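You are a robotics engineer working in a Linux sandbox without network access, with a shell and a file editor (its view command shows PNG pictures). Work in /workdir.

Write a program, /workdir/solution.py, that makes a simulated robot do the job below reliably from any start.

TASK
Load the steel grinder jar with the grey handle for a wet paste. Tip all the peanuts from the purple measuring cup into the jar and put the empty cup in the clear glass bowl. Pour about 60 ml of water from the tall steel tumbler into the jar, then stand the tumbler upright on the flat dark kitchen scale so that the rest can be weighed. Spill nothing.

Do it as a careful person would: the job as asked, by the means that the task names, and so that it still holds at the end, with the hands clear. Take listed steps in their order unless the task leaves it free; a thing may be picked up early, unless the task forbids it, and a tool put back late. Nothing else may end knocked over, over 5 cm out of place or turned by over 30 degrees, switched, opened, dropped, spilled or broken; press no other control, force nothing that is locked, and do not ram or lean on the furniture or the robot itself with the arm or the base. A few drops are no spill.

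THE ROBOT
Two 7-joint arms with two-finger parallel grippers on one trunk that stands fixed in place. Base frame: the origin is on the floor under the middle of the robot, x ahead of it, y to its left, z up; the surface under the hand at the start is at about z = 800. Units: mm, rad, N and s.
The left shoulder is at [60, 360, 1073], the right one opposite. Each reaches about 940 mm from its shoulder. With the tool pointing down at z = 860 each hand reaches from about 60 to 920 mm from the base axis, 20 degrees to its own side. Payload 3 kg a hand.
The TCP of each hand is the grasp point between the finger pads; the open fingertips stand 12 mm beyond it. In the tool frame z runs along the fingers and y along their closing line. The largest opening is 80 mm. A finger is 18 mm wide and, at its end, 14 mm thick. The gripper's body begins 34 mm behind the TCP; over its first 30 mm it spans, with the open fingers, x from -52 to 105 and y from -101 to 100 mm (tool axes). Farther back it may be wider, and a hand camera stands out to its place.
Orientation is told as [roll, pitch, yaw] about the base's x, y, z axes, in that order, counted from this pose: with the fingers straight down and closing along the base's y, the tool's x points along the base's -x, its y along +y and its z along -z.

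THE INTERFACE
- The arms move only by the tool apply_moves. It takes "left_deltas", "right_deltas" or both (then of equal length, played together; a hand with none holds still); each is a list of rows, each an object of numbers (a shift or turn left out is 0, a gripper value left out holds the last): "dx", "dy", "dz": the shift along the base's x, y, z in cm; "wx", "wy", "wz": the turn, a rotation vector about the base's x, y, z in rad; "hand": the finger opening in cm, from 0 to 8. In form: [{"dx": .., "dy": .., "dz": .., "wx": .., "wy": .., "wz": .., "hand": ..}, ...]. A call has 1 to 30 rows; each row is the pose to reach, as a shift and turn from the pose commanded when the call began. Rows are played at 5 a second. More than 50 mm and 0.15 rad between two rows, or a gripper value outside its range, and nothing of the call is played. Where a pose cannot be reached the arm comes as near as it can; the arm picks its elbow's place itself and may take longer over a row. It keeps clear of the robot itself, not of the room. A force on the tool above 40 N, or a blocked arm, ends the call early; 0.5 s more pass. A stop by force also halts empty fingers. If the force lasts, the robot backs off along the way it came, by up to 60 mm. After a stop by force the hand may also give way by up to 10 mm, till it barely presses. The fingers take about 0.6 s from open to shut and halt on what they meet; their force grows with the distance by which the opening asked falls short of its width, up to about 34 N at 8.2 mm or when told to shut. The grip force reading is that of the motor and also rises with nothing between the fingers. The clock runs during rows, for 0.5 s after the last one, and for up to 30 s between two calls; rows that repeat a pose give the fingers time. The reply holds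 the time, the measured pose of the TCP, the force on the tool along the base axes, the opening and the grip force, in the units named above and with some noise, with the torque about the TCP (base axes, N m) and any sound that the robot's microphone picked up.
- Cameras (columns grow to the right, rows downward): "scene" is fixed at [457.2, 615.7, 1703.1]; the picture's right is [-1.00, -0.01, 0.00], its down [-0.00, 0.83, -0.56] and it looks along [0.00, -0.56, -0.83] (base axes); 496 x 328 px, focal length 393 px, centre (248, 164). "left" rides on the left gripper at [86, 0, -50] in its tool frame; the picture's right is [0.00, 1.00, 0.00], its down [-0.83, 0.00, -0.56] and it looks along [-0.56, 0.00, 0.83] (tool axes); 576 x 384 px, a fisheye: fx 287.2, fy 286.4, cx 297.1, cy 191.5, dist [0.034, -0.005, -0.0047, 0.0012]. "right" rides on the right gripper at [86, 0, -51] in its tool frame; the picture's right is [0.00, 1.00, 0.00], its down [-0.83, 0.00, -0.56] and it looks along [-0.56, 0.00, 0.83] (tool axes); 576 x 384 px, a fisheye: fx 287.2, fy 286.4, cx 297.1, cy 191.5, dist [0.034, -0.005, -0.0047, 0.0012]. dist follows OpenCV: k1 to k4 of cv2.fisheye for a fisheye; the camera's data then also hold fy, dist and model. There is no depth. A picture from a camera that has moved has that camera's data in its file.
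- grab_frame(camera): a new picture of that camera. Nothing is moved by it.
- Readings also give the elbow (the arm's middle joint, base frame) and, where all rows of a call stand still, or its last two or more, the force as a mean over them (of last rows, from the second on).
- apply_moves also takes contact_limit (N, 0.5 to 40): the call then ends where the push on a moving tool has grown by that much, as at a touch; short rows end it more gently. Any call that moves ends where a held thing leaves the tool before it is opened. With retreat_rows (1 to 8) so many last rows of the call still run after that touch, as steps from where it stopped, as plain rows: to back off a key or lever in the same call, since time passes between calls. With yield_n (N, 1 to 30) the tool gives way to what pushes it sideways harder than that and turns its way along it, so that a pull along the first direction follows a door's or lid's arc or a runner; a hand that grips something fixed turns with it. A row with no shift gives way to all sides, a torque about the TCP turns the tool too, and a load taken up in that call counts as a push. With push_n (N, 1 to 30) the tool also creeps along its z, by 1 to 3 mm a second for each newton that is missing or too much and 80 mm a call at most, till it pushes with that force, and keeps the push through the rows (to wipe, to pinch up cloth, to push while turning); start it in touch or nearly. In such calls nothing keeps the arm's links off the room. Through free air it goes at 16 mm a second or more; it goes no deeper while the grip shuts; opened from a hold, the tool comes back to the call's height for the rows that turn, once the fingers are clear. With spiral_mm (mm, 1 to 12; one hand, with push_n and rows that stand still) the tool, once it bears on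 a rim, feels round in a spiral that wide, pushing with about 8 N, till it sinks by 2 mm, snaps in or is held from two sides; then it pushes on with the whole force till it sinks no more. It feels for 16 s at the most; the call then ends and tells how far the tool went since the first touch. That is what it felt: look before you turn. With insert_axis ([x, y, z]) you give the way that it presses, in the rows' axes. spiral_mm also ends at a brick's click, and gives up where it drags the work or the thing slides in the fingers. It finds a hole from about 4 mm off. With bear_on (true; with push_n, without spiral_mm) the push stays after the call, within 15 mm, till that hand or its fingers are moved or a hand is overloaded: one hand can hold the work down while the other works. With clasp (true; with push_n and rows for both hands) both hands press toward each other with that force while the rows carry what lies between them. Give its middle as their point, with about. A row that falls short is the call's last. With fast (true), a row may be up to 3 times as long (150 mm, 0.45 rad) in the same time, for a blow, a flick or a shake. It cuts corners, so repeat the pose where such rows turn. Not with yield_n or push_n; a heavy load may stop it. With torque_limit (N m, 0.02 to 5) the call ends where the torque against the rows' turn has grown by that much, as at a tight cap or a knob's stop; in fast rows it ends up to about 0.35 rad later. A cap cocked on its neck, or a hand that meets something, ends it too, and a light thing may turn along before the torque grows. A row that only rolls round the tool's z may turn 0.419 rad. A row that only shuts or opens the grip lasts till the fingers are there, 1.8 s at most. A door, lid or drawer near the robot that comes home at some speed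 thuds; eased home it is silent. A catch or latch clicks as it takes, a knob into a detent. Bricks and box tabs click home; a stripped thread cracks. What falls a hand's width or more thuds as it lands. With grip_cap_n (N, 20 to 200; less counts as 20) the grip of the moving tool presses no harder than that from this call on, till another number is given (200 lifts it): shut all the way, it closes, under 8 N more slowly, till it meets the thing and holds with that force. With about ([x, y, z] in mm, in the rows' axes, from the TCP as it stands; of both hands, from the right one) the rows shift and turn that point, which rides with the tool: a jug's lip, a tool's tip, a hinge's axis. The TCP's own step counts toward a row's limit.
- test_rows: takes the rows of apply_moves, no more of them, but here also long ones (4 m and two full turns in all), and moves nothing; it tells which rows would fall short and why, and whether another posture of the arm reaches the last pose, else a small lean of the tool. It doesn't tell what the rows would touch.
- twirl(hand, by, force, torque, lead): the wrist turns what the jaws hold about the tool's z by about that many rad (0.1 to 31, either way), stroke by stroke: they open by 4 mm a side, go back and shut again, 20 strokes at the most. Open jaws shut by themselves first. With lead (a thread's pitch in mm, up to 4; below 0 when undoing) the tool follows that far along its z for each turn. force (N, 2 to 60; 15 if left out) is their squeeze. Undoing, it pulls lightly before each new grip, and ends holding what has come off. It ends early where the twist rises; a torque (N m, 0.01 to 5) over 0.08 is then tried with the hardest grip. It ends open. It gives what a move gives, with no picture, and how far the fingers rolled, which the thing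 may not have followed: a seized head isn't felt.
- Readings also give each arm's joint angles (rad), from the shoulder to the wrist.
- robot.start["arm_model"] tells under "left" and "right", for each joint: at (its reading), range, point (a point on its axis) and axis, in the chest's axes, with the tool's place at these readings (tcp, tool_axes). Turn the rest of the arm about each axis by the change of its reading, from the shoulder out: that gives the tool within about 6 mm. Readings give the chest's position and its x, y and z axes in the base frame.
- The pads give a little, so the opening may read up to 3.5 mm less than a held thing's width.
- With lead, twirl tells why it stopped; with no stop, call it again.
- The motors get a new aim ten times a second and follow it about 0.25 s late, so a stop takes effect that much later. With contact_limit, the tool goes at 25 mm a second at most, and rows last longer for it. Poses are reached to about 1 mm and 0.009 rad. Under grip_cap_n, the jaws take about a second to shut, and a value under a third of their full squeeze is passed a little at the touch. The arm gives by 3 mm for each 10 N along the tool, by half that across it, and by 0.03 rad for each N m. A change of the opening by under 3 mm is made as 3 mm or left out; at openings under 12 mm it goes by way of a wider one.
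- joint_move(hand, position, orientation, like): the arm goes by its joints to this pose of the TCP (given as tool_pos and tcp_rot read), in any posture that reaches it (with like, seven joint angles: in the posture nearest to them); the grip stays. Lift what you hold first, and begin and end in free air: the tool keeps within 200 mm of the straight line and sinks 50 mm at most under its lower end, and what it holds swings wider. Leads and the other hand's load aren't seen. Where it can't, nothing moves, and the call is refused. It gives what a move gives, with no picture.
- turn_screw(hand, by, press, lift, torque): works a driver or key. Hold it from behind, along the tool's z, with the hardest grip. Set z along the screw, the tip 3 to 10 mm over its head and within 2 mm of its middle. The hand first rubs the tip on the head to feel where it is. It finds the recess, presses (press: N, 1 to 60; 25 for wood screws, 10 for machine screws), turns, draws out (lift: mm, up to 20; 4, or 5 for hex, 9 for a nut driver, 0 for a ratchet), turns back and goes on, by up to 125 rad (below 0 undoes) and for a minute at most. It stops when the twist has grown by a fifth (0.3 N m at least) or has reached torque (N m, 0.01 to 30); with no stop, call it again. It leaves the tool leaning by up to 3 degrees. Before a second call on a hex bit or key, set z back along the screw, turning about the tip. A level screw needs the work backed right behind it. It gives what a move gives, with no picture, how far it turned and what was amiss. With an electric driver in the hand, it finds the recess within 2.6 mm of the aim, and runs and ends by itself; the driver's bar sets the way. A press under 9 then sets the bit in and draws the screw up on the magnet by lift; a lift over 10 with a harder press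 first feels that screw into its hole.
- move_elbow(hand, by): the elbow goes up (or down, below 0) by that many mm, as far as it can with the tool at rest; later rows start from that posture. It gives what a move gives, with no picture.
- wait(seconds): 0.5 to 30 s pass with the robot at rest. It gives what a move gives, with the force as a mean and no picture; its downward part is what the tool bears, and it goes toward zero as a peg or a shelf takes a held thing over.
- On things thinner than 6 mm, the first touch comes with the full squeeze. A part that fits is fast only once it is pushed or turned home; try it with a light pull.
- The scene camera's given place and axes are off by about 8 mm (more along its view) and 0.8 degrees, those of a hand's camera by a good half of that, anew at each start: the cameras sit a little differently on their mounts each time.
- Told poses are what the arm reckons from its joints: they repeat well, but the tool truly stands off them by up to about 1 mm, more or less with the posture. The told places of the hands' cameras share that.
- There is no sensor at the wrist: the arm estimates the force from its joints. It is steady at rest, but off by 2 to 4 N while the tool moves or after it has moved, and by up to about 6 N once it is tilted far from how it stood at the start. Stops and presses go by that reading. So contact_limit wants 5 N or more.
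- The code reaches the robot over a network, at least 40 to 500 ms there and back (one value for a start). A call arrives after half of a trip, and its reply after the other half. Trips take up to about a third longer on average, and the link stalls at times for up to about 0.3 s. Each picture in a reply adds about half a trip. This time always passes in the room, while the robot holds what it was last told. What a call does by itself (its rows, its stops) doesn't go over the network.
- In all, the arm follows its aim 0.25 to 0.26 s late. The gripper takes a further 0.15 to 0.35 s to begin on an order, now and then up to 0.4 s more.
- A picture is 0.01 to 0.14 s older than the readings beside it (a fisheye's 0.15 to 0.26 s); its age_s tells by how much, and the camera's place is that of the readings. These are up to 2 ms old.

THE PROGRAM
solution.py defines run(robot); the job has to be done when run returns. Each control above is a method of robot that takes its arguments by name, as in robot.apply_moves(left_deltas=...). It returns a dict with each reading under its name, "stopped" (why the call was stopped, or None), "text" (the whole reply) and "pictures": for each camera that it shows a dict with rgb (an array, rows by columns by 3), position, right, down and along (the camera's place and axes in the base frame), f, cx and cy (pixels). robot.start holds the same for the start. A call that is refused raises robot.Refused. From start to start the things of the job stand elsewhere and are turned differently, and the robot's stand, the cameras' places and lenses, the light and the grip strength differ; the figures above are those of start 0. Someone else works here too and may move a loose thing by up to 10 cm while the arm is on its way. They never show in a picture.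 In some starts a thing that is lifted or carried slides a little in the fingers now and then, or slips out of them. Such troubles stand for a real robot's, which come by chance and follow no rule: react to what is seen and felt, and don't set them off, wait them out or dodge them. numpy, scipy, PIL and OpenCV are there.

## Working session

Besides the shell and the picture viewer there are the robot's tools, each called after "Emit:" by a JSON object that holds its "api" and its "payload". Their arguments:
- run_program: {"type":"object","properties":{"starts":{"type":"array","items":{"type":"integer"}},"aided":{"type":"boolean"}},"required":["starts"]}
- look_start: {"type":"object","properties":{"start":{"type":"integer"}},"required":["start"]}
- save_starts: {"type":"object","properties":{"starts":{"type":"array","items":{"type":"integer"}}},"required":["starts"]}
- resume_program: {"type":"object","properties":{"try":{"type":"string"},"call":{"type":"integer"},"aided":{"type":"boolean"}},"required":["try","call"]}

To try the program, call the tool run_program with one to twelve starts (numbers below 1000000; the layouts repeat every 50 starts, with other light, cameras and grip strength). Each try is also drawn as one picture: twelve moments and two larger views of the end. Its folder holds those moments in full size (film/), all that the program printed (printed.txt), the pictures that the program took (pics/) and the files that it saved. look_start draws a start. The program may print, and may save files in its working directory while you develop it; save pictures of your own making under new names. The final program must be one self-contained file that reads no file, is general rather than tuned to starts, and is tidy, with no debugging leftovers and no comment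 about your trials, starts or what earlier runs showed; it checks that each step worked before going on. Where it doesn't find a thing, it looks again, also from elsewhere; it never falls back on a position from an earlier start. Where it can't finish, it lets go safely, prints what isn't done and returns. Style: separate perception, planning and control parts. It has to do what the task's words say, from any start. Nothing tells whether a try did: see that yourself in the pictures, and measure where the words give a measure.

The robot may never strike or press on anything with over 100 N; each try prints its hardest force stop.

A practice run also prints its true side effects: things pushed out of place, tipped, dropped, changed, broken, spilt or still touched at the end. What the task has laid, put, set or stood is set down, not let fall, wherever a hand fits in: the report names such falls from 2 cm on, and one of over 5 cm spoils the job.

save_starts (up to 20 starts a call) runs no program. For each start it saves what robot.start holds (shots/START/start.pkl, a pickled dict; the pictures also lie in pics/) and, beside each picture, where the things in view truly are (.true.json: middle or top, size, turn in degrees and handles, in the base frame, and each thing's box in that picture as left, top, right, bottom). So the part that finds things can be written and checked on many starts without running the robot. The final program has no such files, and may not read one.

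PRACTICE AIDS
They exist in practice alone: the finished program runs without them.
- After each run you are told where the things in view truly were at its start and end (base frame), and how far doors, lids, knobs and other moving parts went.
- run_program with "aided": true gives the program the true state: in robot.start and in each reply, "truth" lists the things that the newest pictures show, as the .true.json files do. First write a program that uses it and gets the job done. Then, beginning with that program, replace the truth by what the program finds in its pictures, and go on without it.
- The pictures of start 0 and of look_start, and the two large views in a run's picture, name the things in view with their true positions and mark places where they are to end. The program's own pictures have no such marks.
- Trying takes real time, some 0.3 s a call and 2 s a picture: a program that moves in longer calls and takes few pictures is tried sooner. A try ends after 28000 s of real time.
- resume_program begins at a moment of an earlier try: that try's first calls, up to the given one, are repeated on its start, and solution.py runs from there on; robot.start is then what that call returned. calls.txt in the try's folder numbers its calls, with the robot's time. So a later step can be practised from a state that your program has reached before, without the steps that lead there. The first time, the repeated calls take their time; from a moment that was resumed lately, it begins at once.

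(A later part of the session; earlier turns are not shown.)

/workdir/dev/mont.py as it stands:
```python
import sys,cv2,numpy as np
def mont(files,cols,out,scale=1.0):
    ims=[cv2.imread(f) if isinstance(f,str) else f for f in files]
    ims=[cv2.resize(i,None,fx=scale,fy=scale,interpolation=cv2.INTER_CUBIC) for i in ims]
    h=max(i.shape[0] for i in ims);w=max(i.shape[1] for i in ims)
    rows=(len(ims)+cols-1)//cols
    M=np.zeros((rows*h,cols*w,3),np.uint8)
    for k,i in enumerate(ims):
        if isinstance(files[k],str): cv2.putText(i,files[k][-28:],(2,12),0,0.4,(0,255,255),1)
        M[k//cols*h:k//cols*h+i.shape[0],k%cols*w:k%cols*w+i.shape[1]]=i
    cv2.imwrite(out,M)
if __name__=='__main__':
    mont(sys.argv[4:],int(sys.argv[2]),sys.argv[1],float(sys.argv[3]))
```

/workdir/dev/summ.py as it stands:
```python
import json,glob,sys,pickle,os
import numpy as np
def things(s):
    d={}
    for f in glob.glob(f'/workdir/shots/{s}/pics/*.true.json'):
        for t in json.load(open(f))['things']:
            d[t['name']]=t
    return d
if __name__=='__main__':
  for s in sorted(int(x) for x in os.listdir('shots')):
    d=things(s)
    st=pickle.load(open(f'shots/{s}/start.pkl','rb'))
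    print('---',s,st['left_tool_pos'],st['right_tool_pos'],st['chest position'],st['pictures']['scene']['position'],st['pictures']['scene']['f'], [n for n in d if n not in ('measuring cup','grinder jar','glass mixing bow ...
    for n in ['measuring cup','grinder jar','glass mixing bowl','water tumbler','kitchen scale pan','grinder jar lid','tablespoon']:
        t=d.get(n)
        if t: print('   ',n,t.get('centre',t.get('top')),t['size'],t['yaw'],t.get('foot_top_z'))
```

```bash
cd /workdir && ls -la . src dev runs && cat src/a_geometry.py
```

```text
.:
total 40
drwxr-xr-x  8 agent agent 4096 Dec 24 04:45 .
drwxr-xr-x 22 root  root  4096 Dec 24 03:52 ..
drwxr-xr-x  2 agent agent 4096 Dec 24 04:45 dev
drwxr-xr-x  2 agent agent 4096 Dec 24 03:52 pics
drwxr-xr-x  9 agent agent 4096 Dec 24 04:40 runs
drwxr-xr-x 22 agent agent 4096 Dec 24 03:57 shots
-rw-r--r--  1 agent agent 4768 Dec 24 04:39 solution.py
drwxr-xr-x  2 agent agent 4096 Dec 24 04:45 src
drwxr-xr-x  3 agent agent 4096 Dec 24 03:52 start0

dev:
total 56
drwxr-xr-x 2 agent agent 4096 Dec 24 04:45 .
drwxr-xr-x 8 agent agent 4096 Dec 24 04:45 ..
-rw-r--r-- 1 agent agent 2872 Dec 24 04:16 base0.py
-rw-r--r-- 1 agent agent 4051 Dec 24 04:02 cal0.py
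-rw-r--r-- 1 agent agent  293 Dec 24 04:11 fix004.pkl
-rw-r--r-- 1 agent agent 1480 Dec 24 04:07 ik0.py
-rw-r--r-- 1 agent agent 1119 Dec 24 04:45 lib.py
-rw-r--r-- 1 agent agent  679 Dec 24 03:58 mont.py
-rw-r--r-- 1 agent agent  337 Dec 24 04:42 snaps.py
-rw-r--r-- 1 agent agent  960 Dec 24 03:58 summ.py
-rw-r--r-- 1 agent agent  532 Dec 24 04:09 t1.py
-rw-r--r-- 1 agent agent 1552 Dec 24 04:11 t2.py
-rw-r--r-- 1 agent agent  538 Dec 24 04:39 t3.py
-rw-r--r-- 1 agent agent 1230 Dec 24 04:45 tp.py

runs:
total 36
drwxr-xr-x 9 agent agent 4096 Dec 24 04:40 .
drwxr-xr-x 8 agent agent 4096 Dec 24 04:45 ..
drwxr-xr-x 4 agent agent 4096 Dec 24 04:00 002_start0
drwxr-xr-x 4 agent agent 4096 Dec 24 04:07 003_start0
drwxr-xr-x 4 agent agent 4096 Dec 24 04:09 004_start3
drwxr-xr-x 4 agent agent 4096 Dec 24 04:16 005_start0
drwxr-xr-x 4 agent agent 4096 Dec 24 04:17 006_start0
drwxr-xr-x 4 agent agent 4096 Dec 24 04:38 007_start0
drwxr-xr-x 4 agent agent 4096 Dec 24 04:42 008_start0

src:
total 36
drwxr-xr-x 2 agent agent  4096 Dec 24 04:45 .
drwxr-xr-x 8 agent agent  4096 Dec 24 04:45 ..
-rw-r--r-- 1 agent agent  5141 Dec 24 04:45 a_geometry.py
-rw-r--r-- 1 agent agent 17712 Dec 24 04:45 c_planning.py
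"""Load the grinder jar: peanuts from the measuring cup, then 60 ml of water from the tumbler.

Geometry    poses, and the shapes of the hand and of the things
Perception  camera calibration, finding the things, the pose of a held vessel, its contents
Planning    arm model, clearances, and the choice of arm, grasp, pour and set-down
Control     motions of the arms, and the steps of the job with their checks

Lengths are in mm, angles in rad, volumes in ml. A pose is a 4 x 4 matrix in the base frame.
"""
from dataclasses import dataclass
from itertools import combinations, product

import cv2
import numpy as np
from scipy import ndimage
from scipy.optimize import brentq, least_squares
from scipy.spatial.transform import Rotation

# ======================================================================================
# Geometry
# ======================================================================================

DEG = np.pi / 180
TABLE = 800.0
DOSE = 60.0


def shift(x=0.0, y=0.0, z=0.0):
    """Translations; like the rotations below it takes numbers or arrays of them."""
    offset = np.stack(np.broadcast_arrays(x, y, z), -1)
    pose = np.tile(np.eye(4), offset.shape[:-1] + (1, 1))
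    pose[..., :3, 3] = offset
    return pose


def plane_turn(angle, i, j):
    pose = np.tile(np.eye(4), np.shape(angle) + (1, 1))
    pose[..., i, i] = pose[..., j, j] = np.cos(angle)
    pose[..., j, i] = np.sin(angle)
    pose[..., i, j] = -np.sin(angle)
    return pose


def turn_y(angle):
    return plane_turn(angle, 2, 0)


def turn_z(angle):
    return plane_turn(angle, 0, 1)


def twist(values):
    """The pose given by a shift and a rotation vector."""
    pose = shift(*values[:3])
    pose[:3, :3] = Rotation.from_rotvec(values[3:]).as_matrix()
    return pose


def apply(pose, points):
    return points @ np.swapaxes(pose[..., :3, :3], -1, -2) + pose[..., None, :3, 3]


def difference(start, end):
    """Shift and rotation vector, in the base's axes, that lead from one pose to another."""
    turn = Rotation.from_matrix(end[:3, :3] @ start[:3, :3].T).as_rotvec()
    return end[:3, 3] - start[:3, 3], turn


def blend(start, end, share):
    move, turn = difference(start, end)
    pose = shift(*(start[:3, 3] + share * move))
    pose[:3, :3] = Rotation.from_rotvec(share * turn).as_matrix() @ start[:3, :3]
    return pose


def distance(a, b):
    return float(np.linalg.norm(a[:3, 3] - b[:3, 3]))


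def heading(pose):
    return np.arctan2(-pose[..., 0, 1], pose[..., 1, 1])


def wrap(angle):
    return (angle + np.pi) % (2 * np.pi) - np.pi


def standing(x, y, yaw=0.0):
    """The pose of a thing that stands on the table."""
    return shift(x, y, TABLE) @ turn_z(yaw)


def leaning(lean):
    """The tool pointing down and by `lean` toward +x, with its camera on the +x side."""
    return turn_y(-lean) @ np.diag([1.0, -1.0, -1.0, 1.0])


def ring(radius, z, count):
    angle = np.arange(count) * 2 * np.pi / count
    return np.stack([radius * np.cos(angle), radius * np.sin(angle), np.full(count, z)], -1)


def lattice(xs, ys, zs):
    return np.array(list(product(xs, ys, zs)), float)


# Each thing's frame lies on its axis, at its foot. The cup's spout and the jar's handle point
# along +x, the cup's handle and the scale's display lie toward -x.
RIM = {  # radius and height of the middle of the rim
    "cup": (29.0, 35.0), "tumbler": (35.3, 94.2), "jar": (56.0, 102.0), "bowl": (94.5, 87.0)}
HANDLE_HEIGHT = 31.0
SCALE_HALF = (110.0, 85.0)
SCALE_HEIGHT = 18.0
PAN_OFFSET = 18.0
BOWL_FLOOR = 5.5
CUP_FOOT = 24.0

SURFACE = {
    "jar": np.vstack([ring(58, 104, 72), ring(55, 80, 24), ring(53, 55, 24), ring(64, 28, 24),
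                      lattice(range(60, 115, 9), (-14, 0, 14), (112,)),
                      lattice((75, 105), (-14, 14), (30, 50, 70, 90))]),
    "tumbler": np.vstack([ring(36, 95, 36), ring(35, 70, 18), ring(34, 45, 18), ring(33, 20, 18)]),
    "bowl": np.vstack([ring(96.5, 88, 90), ring(93, 89, 90), ring(91, 62, 45), ring(79, 36, 36),
                       ring(60, 14, 24)]),
    "cup": np.vstack([ring(30, 35, 18), lattice(range(-97, -30, 13), (-17, 17), (34,))]),
    "scale": lattice(range(-110, 111, 20), range(-85, 86, 17), (SCALE_HEIGHT,)),
}
FOOTPRINT = {  # upright cylinders that enclose a thing: place along its x, radius, height
    "jar": [(0, 66, 104), (88, 30, 112)], "tumbler": [(0, 36, 95)], "bowl": [(0, 97, 89)],
    "cup": [(0, 33, 35), (-48, 22, 35), (-80, 20, 35)], "scale": []}


def hand_boxes(opening):
    """Lower and upper corners of the boxes that make up the hand, in the tool frame."""
    gap = opening / 2
    return np.array([
        [(-9, gap, -10), (9, gap + 15, 12)], [(-9, -gap - 15, -10), (9, -gap, 12)],
        [(-11, gap, -34), (11, gap + 27, -10)], [(-11, -gap - 27, -34), (11, -gap, -10)],
        [(-21, -101, -66), (21, 101, -34)], [(-30, -103, -110), (30, 103, -66)],
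        [(-52, -24, -84), (-21, 24, -35)], [(30, -10, -110), (80, 10, -60)],
        [(72, -17, -82), (113, 17, -39)], [(-50, -50, -160), (70, 50, -110)]], float)


def box_corners(boxes):
    return np.array([lattice(*box.T) for box in boxes])
```

```bash
cd /workdir && cat src/c_planning.py; cat dev/lib.py dev/tp.py
```

```text
# ======================================================================================
# Planning
# ======================================================================================

CARRY_HEIGHT = TABLE + 140.0  # of a vessel's foot: above everything that it passes over
CLUTTER_TOP = TABLE + 60.0  # dishes that take no part in the job are lower than this
FULL_TILT = {"cup": 120 * DEG, "tumbler": 80 * DEG}
OPENING = {"cup": 58.0, "tumbler": 80.0}
HELD_WIDTH = {"cup": 34.0, "tumbler": 70.5}
STRETCHED = 0.47  # elbow angle of the straight arm


class Chain:
    """Kinematics of one arm, for many postures at once."""

    def __init__(self, model, chest):
        self.reference = np.array(model["at"])
        self.low, self.high = np.array(model["range"]).T
        self.points = apply(chest, np.array(model["point"]))
        axes = np.array(model["axis"]) @ chest[:3, :3].T
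        self.axes = axes / np.linalg.norm(axes, axis=1, keepdims=True)
        self.skew = np.array([np.cross(np.eye(3), axis) for axis in self.axes])
        tool_turn = Rotation.from_matrix(np.array(model["tool_axes"]).T).as_rotvec()
        self.tool = chest @ twist(np.r_[model["tcp"], tool_turn])
        self.shoulder = self.points[0]
        self.side = np.sign(self.shoulder[1])

    def forward(self, q):
        """Tool poses, and points on and directions of the joint axes."""
        angle = (q - self.reference)[..., None, None]
        turns = np.eye(3) + np.sin(angle) * self.skew + (1 - np.cos(angle)) * (self.skew @ self.skew)
        links = np.tile(np.eye(4), (len(q), 7, 1, 1))
        links[..., :3, :3] = turns
        links[..., :3, 3] = self.points - np.einsum("njab,jb->nja", turns, self.points)
        for j in range(1, 7):
            links[:, j] = links[:, j - 1] @ links[:, j]
        points = np.einsum("njab,jb->nja", links[..., :3, :3], self.points) + links[..., :3, 3]
        axes = np.einsum("njab,jb->nja", links[..., :3, :3], self.axes)
        return links[:, 6] @ self.tool, points, axes

    def step(self, q, goals):
        """The least change of the joints toward the goals, as the robot itself makes it."""
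        tool, points, axes = self.forward(q)
        turn = Rotation.from_matrix(goals[:, :3, :3] @ tool[:, :3, :3].transpose(0, 2, 1)).as_rotvec()
        error = np.hstack([(goals[:, :3, 3] - tool[:, :3, 3]) / 1000, turn])
        columns = np.concatenate([np.cross(axes, tool[:, None, :3, 3] - points) / 1000, axes], 2)
        normal = columns.transpose(0, 2, 1) @ columns + 5e-5 * np.eye(6)
        change = (columns @ np.linalg.solve(normal, error[..., None]))[..., 0]
        change /= np.maximum(1, np.abs(change).max(1, keepdims=True) / 0.5)
        return q + change, np.linalg.norm(error * [1000, 1000, 1000, 200, 200, 200], axis=1)

    def wrist_turn(self, poses):
        """About where the last joint stands when the tool has the heading of these poses."""
        reach = poses[..., :2, 3] - self.shoulder[:2]
        turn = self.side * (heading(poses) - np.arctan2(reach[..., 1], reach[..., 0]))
        middle = (self.low[6] + self.high[6]) / 2
        return middle + wrap(turn - middle)

    def solve(self, goals, swing=0.0):
        """Postures with the elbow up, and swung aside, that reach the goals, and their misses."""
        reach = goals[:, :2, 3] - self.shoulder[:2]
        q = np.tile([0.0, 0.3, 0.0, 1.9, 0.0, 1.0, 0.0], (len(goals), 1))
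        q[:, 0] = -self.side * np.arctan2(reach[:, 1], reach[:, 0]) - swing
        q[:, 2] = swing
        q[:, 6] = self.wrist_turn(goals)
        for _ in range(16):
            q, miss = self.step(np.clip(q, self.low, self.high), goals)
        return q, miss

    def spheres(self, q):
        """Centres and radii of spheres that cover the wrist, the forearm and the elbow."""
        tool, points, axes = self.forward(q)
        tcp, along = tool[:, :3, 3], tool[:, :3, 2]
        elbow, wrist, across = points[:, 3], points[:, 5], axes[:, 5]
        centres = [tcp - 135 * along, tcp - 185 * along, tcp - 235 * along, wrist,
                   wrist + 70 * across, wrist - 70 * across,
                   0.7 * wrist + 0.3 * elbow, 0.35 * wrist + 0.65 * elbow, elbow]
        return np.stack(centres, 1), np.array([50.0, 52, 52, 62, 52, 52, 75, 70, 95])


def shortfall(value, least, ample):
    """A cost that is 0 from `ample` on, rises to 1 at `least`, and is infinite below that."""
    return np.where(value < least, np.inf, np.clip((ample - value) / (ample - least), 0, 1) ** 2)


def cylinder_gap(points, centre, radius, top):
    out = np.linalg.norm(points[..., :2] - centre, axis=-1) - radius
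    up = points[..., 2] - top
    return np.hypot(np.maximum(out, 0), np.maximum(up, 0)) + np.minimum(np.maximum(out, up), 0)


def surface_points(things, without):
    return np.vstack([apply(pose, SURFACE[name]) for name, pose in things.items()
                      if name not in without])


def least_gap(poses, points, gap_of, within):
    """For each pose the least gap between the points and a shape that rides on the pose."""
    flat = poses.reshape(-1, 4, 4)
    near = np.linalg.norm(points - flat[:, None, :3, 3], axis=-1) < within
    gaps = np.full(near.shape, 60.0)
    gaps[near] = gap_of(apply(np.linalg.inv(flat), points)[near].T.astype(np.float32))
    return gaps.min(1).reshape(poses.shape[:-2])


def hand_gap(tools, opening, points):
    boxes = hand_boxes(opening).astype(np.float32)

    def gap_of(local):
        return np.sqrt(np.min([((local - np.clip(local, low, high)) ** 2).sum(0)
                               for low, high in boxes[..., None]], 0))

    over_table = apply(tools, box_corners(boxes).reshape(-1, 3))[..., 2].min(-1) - TABLE
    return np.minimum(least_gap(tools, points, gap_of, 190), 2 * over_table - 10)


def vessel_gap(name, poses, points):
    radius, height = RIM[name]

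    def gap_of(local):
        out = np.maximum(np.hypot(local[0], local[1]) - radius, 0)
        return np.hypot(out, local[2] - np.clip(local[2], 0, height))

    return least_gap(poses, points, gap_of, height + 70)


def raised(poses, height=CARRY_HEIGHT):
    """A vessel upright at a height, over where these poses have it."""
    return shift(poses[..., 0, 3], poses[..., 1, 3], height) @ turn_z(heading(poses))


def straight(starts, ends, count):
    """Poses from start to end (the start left out) that keep the end's orientation."""
    share = np.linspace(0, 1, count + 1)[1:, None]
    path = np.repeat(ends[..., None, :, :], count, -3)
    path[..., :3, 3] += (1 - share) * (starts - ends)[..., None, :3, 3]
    return path


def pour_poses(name, jar, way, tilts):
    """Poses of a vessel that is tilted with its lip over the jar.

    A way holds the direction of the pour, the place of the lip on the rim, and extra height.
    """
    radius, height = RIM[name]
    direction, lip, extra = np.moveaxis(np.asarray(way, float), -1, 0)[..., None]
    before_middle = {"cup": 8.0, "tumbler": 20.0}[name]
    overhang = RIM["jar"][0] + 2 - before_middle
    sine, cosine = np.maximum(np.sin(tilts), 1e-3), np.maximum(np.cos(tilts), 0)
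    over_rim = np.minimum((overhang * cosine + 9) / np.where(cosine > 0, sine, 1), height * cosine + 14)
    return (shift(jar[0, 3], jar[1, 3], TABLE + RIM["jar"][1] + 2 + over_rim + extra)
            @ turn_z(direction) @ shift(-before_middle) @ turn_y(tilts)
            @ shift(-radius, 0, -height) @ turn_z(-lip))


@dataclass
class Options:
    """Alternatives for one step: the vessel's path from carrying height on, and a cost."""
    paths: np.ndarray
    costs: np.ndarray
    ways: np.ndarray

    @classmethod
    def viable(cls, paths, costs, ways):
        keep = np.isfinite(costs)
        return cls(paths[keep], costs[keep], ways[keep])


@dataclass
class Route:
    """How a held vessel is brought to a step, and the step itself."""
    cost: float
    transit: np.ndarray
    path: np.ndarray
    way: np.ndarray
    posture: np.ndarray  # at the end of the transit


@dataclass
class Pick:
    cost: float
    side: str
    vessel: np.ndarray
    grip: np.ndarray  # the tool's pose in the vessel's frame
    posture: np.ndarray


def grasp_options(name, things):
    """Pairs of vessel pose and grip whose hand is clear of the other things, with a cost."""
    if name == "cup":
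        choices = [(things[name], shift(-back, 0, HANDLE_HEIGHT - 1) @ leaning(lean * DEG), cost)
                   for lean, back, cost in [(44, 60, 0), (44, 78, 0.4), (34, 56, 0.1), (34, 78, 0.5),
                                            (22, 50, 0.4), (22, 78, 0.8), (10, 50, 0.8),
                                            (10, 78, 1.2), (-5, 50, 1.2), (-5, 78, 1.6)]]
    else:
        grip = shift(-2, 0, 83) @ leaning(33 * DEG)
        choices = [(standing(*things[name][:2, 3], yaw * DEG), grip, 0) for yaw in range(0, 360, 15)]
    vessels, grips, costs = map(np.array, zip(*choices))
    tools = straight(raised(vessels), vessels, 7) @ grips[:, None]
    gaps = hand_gap(tools, OPENING[name], surface_points(things, [name])).min(1)
    costs = costs + 3 * shortfall(gaps, 4, 25)
    keep = np.isfinite(costs)
    return vessels[keep], grips[keep], costs[keep]


def pour_options(name, grip, things, full_tilt):
    ways = lattice(np.arange(0, 360, 15) * DEG, np.arange(-60, 61, 20) * DEG, [0])
    if name == "tumbler":
        ways[:, 1] *= 0.75
    tilts = np.linspace(0, full_tilt, 13)
    points = surface_points(things, [name, "scale"])
    costs = np.full(len(ways), np.inf)
    for extra in (0, 10, 20):
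        todo = np.flatnonzero(costs > extra / 15)
        trial = ways[todo] * [1, 1, 0] + [0, 0, extra]
        poses = pour_poses(name, things["jar"], trial, tilts)
        cost = (extra / 15 + shortfall(vessel_gap(name, poses, points).min(1), 6, 9)
                + 1.5 * shortfall(hand_gap(poses @ grip, HELD_WIDTH[name], points).min(1), 5, 16))
        better = cost < costs[todo]
        costs[todo[better]], ways[todo[better]] = cost[better], trial[better]
    costs += (ways[:, 1] / {"cup": 50 * DEG, "tumbler": 30 * DEG}[name]) ** 2
    poses = pour_poses(name, things["jar"], ways, tilts)
    return Options.viable(np.concatenate([raised(poses[:, :1]), poses], 1), costs, ways)


def set_down_options(name, grip, things, ends, costs, ignored=()):
    """Options that lower a vessel straight down to one of the given poses."""
    tops = raised(ends)
    above = shift(z=CARRY_HEIGHT - ends[:, 2, 3]) @ ends
    halfway = np.array([blend(top, end, 0.5) for top, end in zip(tops, above)])
    paths = np.concatenate([np.stack([tops, halfway, above], 1), straight(above, ends, 5)], 1)
    points = surface_points(things, [name, *ignored])
    gaps = hand_gap(paths[:, -3:] @ grip, OPENING[name], points).min(1)
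    return Options.viable(paths, costs + shortfall(gaps, 3, 12), ends)


def goal_options(name, grip, things):
    """The tumbler stands on the pan; the cup is set into the bowl on the front of its foot."""
    yaws = np.arange(0, 360, 15) * DEG
    if name == "tumbler":
        pan = things["scale"] @ shift(PAN_OFFSET, 0, SCALE_HEIGHT)
        return set_down_options(name, grip, things, pan @ turn_z(yaws), np.zeros(len(yaws)))
    yaw, dip = lattice(yaws, np.arange(18, 43, 4) * DEG, [0]).T[:2]
    ends = things["bowl"] @ turn_z(yaw) @ shift(43, 0, BOWL_FLOOR) @ turn_y(dip) @ shift(-CUP_FOOT)
    return set_down_options(name, grip, things, ends, (dip / (30 * DEG)) ** 2)


def table_options(name, grip, things, spot):
    """A vessel stands on a free spot of the table, turned any way that leaves it clear."""
    ends = standing(*spot[:2, 3], heading(spot) + np.arange(0, 360, 15) * DEG)
    own = apply(ends, SURFACE[name])
    gaps = np.min([cylinder_gap(own, (pose @ shift(x))[:2, 3], radius, TABLE + height).min(1)
                   for other, pose in things.items() if other != name
                   for x, radius, height in FOOTPRINT[other]], 0)
    costs = shortfall(gaps, 8, 30)
    costs[0] = min(costs[0], 1)
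    return set_down_options(name, grip, things, ends, costs)


class Planner:
    """Weighs whole motions by playing them on the arm model."""

    def __init__(self, chains):
        self.chains = chains
        self.rest = {side: chain.solve(self.rest_pose(chain)[None])[0][0]
                     for side, chain in chains.items()}
        self.resting_spheres = {side: chain.spheres(self.rest[side][None])
                                for side, chain in chains.items()}

    @staticmethod
    def rest_pose(chain):
        return shift(330, 620 * chain.side, TABLE + 420) @ turn_z(np.pi + 0.75 * chain.side) @ leaning(0)

    def arm_gap(self, side, q, things):
        """The least gap between the arm's links and the room or the rest of the robot."""
        centres, radii = self.chains[side].spheres(q)
        gaps = centres[..., 2] - CLUTTER_TOP
        for name, pose in things.items():
            for x, radius, height in FOOTPRINT[name]:
                middle = (pose @ shift(x))[:2, 3]
                gaps = np.minimum(gaps, cylinder_gap(centres, middle, radius, TABLE + height))
        for other, chain in self.chains.items():
            column = cylinder_gap(centres, chain.shoulder[:2], 110, chain.shoulder[2] + 60)
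            gaps[:, :6] = np.minimum(gaps, column)[:, :6]
            if other != side:
                others, sizes = self.resting_spheres[other]
                apart = np.linalg.norm(centres[:, :, None] - others[:, None], axis=-1) - sizes - 30
                gaps = np.minimum(gaps, apart.min(2))
        return (gaps - radii).min(1)

    def play(self, side, q, tools, things, slack=1.0):
        """Follow a tool path from each posture; gives the last postures and the costs."""
        chain = self.chains[side]
        q = np.array(np.broadcast_to(q, (len(tools), 7)))
        worst, travel = np.zeros(len(q)), np.zeros(len(q))
        for goals in tools.swapaxes(0, 1):
            live = np.flatnonzero(np.isfinite(worst))
            if not len(live):
                break
            new = q[live]
            for _ in range(3):
                new, miss = chain.step(new, goals[live])
            jump = np.abs(new - q[live])
            margin = np.minimum(new - chain.low, chain.high - new).min(1)
            cost = (shortfall(-miss, -3, -2) + shortfall(-jump[:, :6].max(1), -0.6, -0.25)
                    + 2 * shortfall(margin, 0.02 + 0.06 * slack, 0.35)
                    + 3 * shortfall(new[:, 3] - STRETCHED, 0.1 + 0.15 * slack, 0.75)
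                    + 2 * shortfall(self.arm_gap(side, new, things), 8 * slack, 50))
            worst[live] = np.maximum(worst[live], cost)
            travel[live] += np.linalg.norm(jump, axis=1)
            q[live] = new
        return q, worst + 0.1 * travel

    def transits(self, side, q, start, ends, detour):
        """Upright carries; with a detour the vessel is turned at an easy distance from the shoulder."""
        chain = self.chains[side]
        here, there = start[:2, 3] - chain.shoulder[:2], ends[:, :2, 3] - chain.shoulder[:2]
        sweep = wrap(np.arctan2(there[:, 1], there[:, 0]) - np.arctan2(here[1], here[0]))
        expected = sweep + chain.side * (chain.wrist_turn(ends @ leaning(0)) - q[6])
        turn = expected + wrap(heading(ends) - heading(start) - expected)
        share = np.linspace(0, 1, 21)[1:]
        middle = (here + there) / 2
        if detour:
            middle *= 540 / np.linalg.norm(middle, axis=1, keepdims=True)
        knots = (0, 0.25, 0.75, 1) if detour else (0, 0.5, 0.5, 1)
        weights = [np.interp(share, knots, w)[:, None] for w in ((1, 0, 0, 0), (0, 1, 1, 0), (0, 0, 0, 1))]
        place = (chain.shoulder[:2] + weights[0] * here + weights[1] * middle[:, None]
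                 + weights[2] * there[:, None])
        turned = np.interp(share, knots, (0, 0.05, 0.95, 1)) if detour else share
        return (shift(place[..., 0], place[..., 1], CARRY_HEIGHT)
                @ turn_z(heading(start) + turn[:, None] * turned))

    def routes(self, side, q, start, grip, options, things, slack=1.0):
        """The feasible routes to the options for a vessel at carrying height, the best first."""
        if not len(options.costs):
            return []
        transits = np.concatenate([self.transits(side, q, start, options.paths[:, 0], detour)
                                   for detour in (False, True)])
        which = np.tile(np.arange(len(options.costs)), 2)
        postures, costs = self.play(side, q, transits @ grip, things, slack)
        costs += options.costs[which] + np.repeat([0, 0.2], len(options.costs))
        live = np.isfinite(costs)
        costs[live] += self.play(side, postures[live], options.paths[which[live], 1:] @ grip,
                                 things, slack)[1]
        return [Route(costs[k], transits[k], options.paths[which[k]], options.ways[which[k]], postures[k])
                for k in np.argsort(costs) if np.isfinite(costs[k])]

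    def picks(self, name, things, sides, slack=1.0):
        """The feasible ways to pick a vessel up, the best first."""
        vessels, grips, costs = grasp_options(name, things)
        found = []
        for side, swing in product(sides if len(costs) else (), (0.0, 0.6, -0.6)):
            tops = raised(vessels)
            postures, miss = self.chains[side].solve(tops @ grips, swing)
            descents = straight(tops, vessels, 4) @ grips[:, None]
            total = costs + self.play(side, postures, descents, things, slack)[1] + 0.2 * abs(swing)
            found += [Pick(total[k], side, vessels[k], grips[k], postures[k])
                      for k in np.flatnonzero(np.isfinite(total) & (miss < 1))]
        return sorted(found, key=lambda pick: pick.cost)

import sys,pickle,time,glob,json,os
sys.path.insert(0,'/workdir/dev')
os.environ['OMP_NUM_THREADS']='1';os.environ['OPENBLAS_NUM_THREADS']='1'
for f in sorted(glob.glob('/workdir/src/[a-d]_*.py')): exec(compile(open(f).read(),f,'exec'))
np.set_printoptions(precision=2,suppress=True,linewidth=200)
import summ
from mont import mont
def truth_things(d):
    T={}
    if 'measuring cup' in d: t=d['measuring cup'];T['cup']=standing(*t['centre'][:2],(t['yaw']+180)*DEG)@shift(33)
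    if 'grinder jar' in d: t=d['grinder jar'];T['jar']=standing(*t['centre'][:2],(t['yaw']+180)*DEG)@shift(-23)
    if 'glass mixing bowl' in d: T['bowl']=standing(*d['glass mixing bowl']['centre'][:2])
    if 'water tumbler' in d: T['tumbler']=standing(*d['water tumbler']['centre'][:2])
    if 'kitchen scale pan' in d: t=d['kitchen scale pan'];T['scale']=standing(*t['top'][:2],(t['yaw']+90)*DEG)@shift(-18)
    return T
def layout(s): return truth_things(summ.things(s))
def mkplanner(s=0):
    st=pickle.load(open(f'/workdir/shots/{s}/start.pkl','rb'))
    return Planner({k:Chain(v,shift(0,0,1073)) for k,v in st['arm_model'].items()})
from lib import *
P=mkplanner();print(P.rest)
for s in range(int(sys.argv[1]),int(sys.argv[2])):
    T=layout(s)
    for name in ('cup','tumbler'):
      cache={}
      for side in ('right','left'):
        if name=='tumbler' and side=='right': continue
        t0=time.time();best=None;bp=None
        picks=P.picks(name,T,[side])
        for pk in picks[:8 if name=='cup' else 3]:
            key=pk.grip.tobytes()
            if key not in cache: cache[key]=pour_options(name,pk.grip,T,FULL_TILT[name]),goal_options(name,pk.grip,T)
            po,go=cache[key]
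            r=P.routes(side,pk.posture,raised(pk.vessel),pk.grip,po,T)
            if not r: continue
            g=P.routes(side,r[0].posture,r[0].path[0],pk.grip,go,T)
            c=pk.cost+r[0].cost+(g[0].cost if g else 50)
            if best is None or c<best[0]: best=(c,pk,r[0],g[0] if g else None)
        if best:
            c,pk,r,g=best
            print(s,name,side,len(picks),'cost %.1f = %.1f+%.1f'%(c,pk.cost,r.cost),'L',pk.grip[0,3],'lean %.0f'%(np.arcsin(pk.grip[0,2])/DEG),'way',r.way/[DEG,DEG,1],g and 'dip %.0f yaw %.0f'%(np.arccos(g.way[2,2])/DEG,heading(g.way)/DEG),'%.1fs'%(time.time()-t0))
        else: print(s,name,side,len(picks),'NONE')
```

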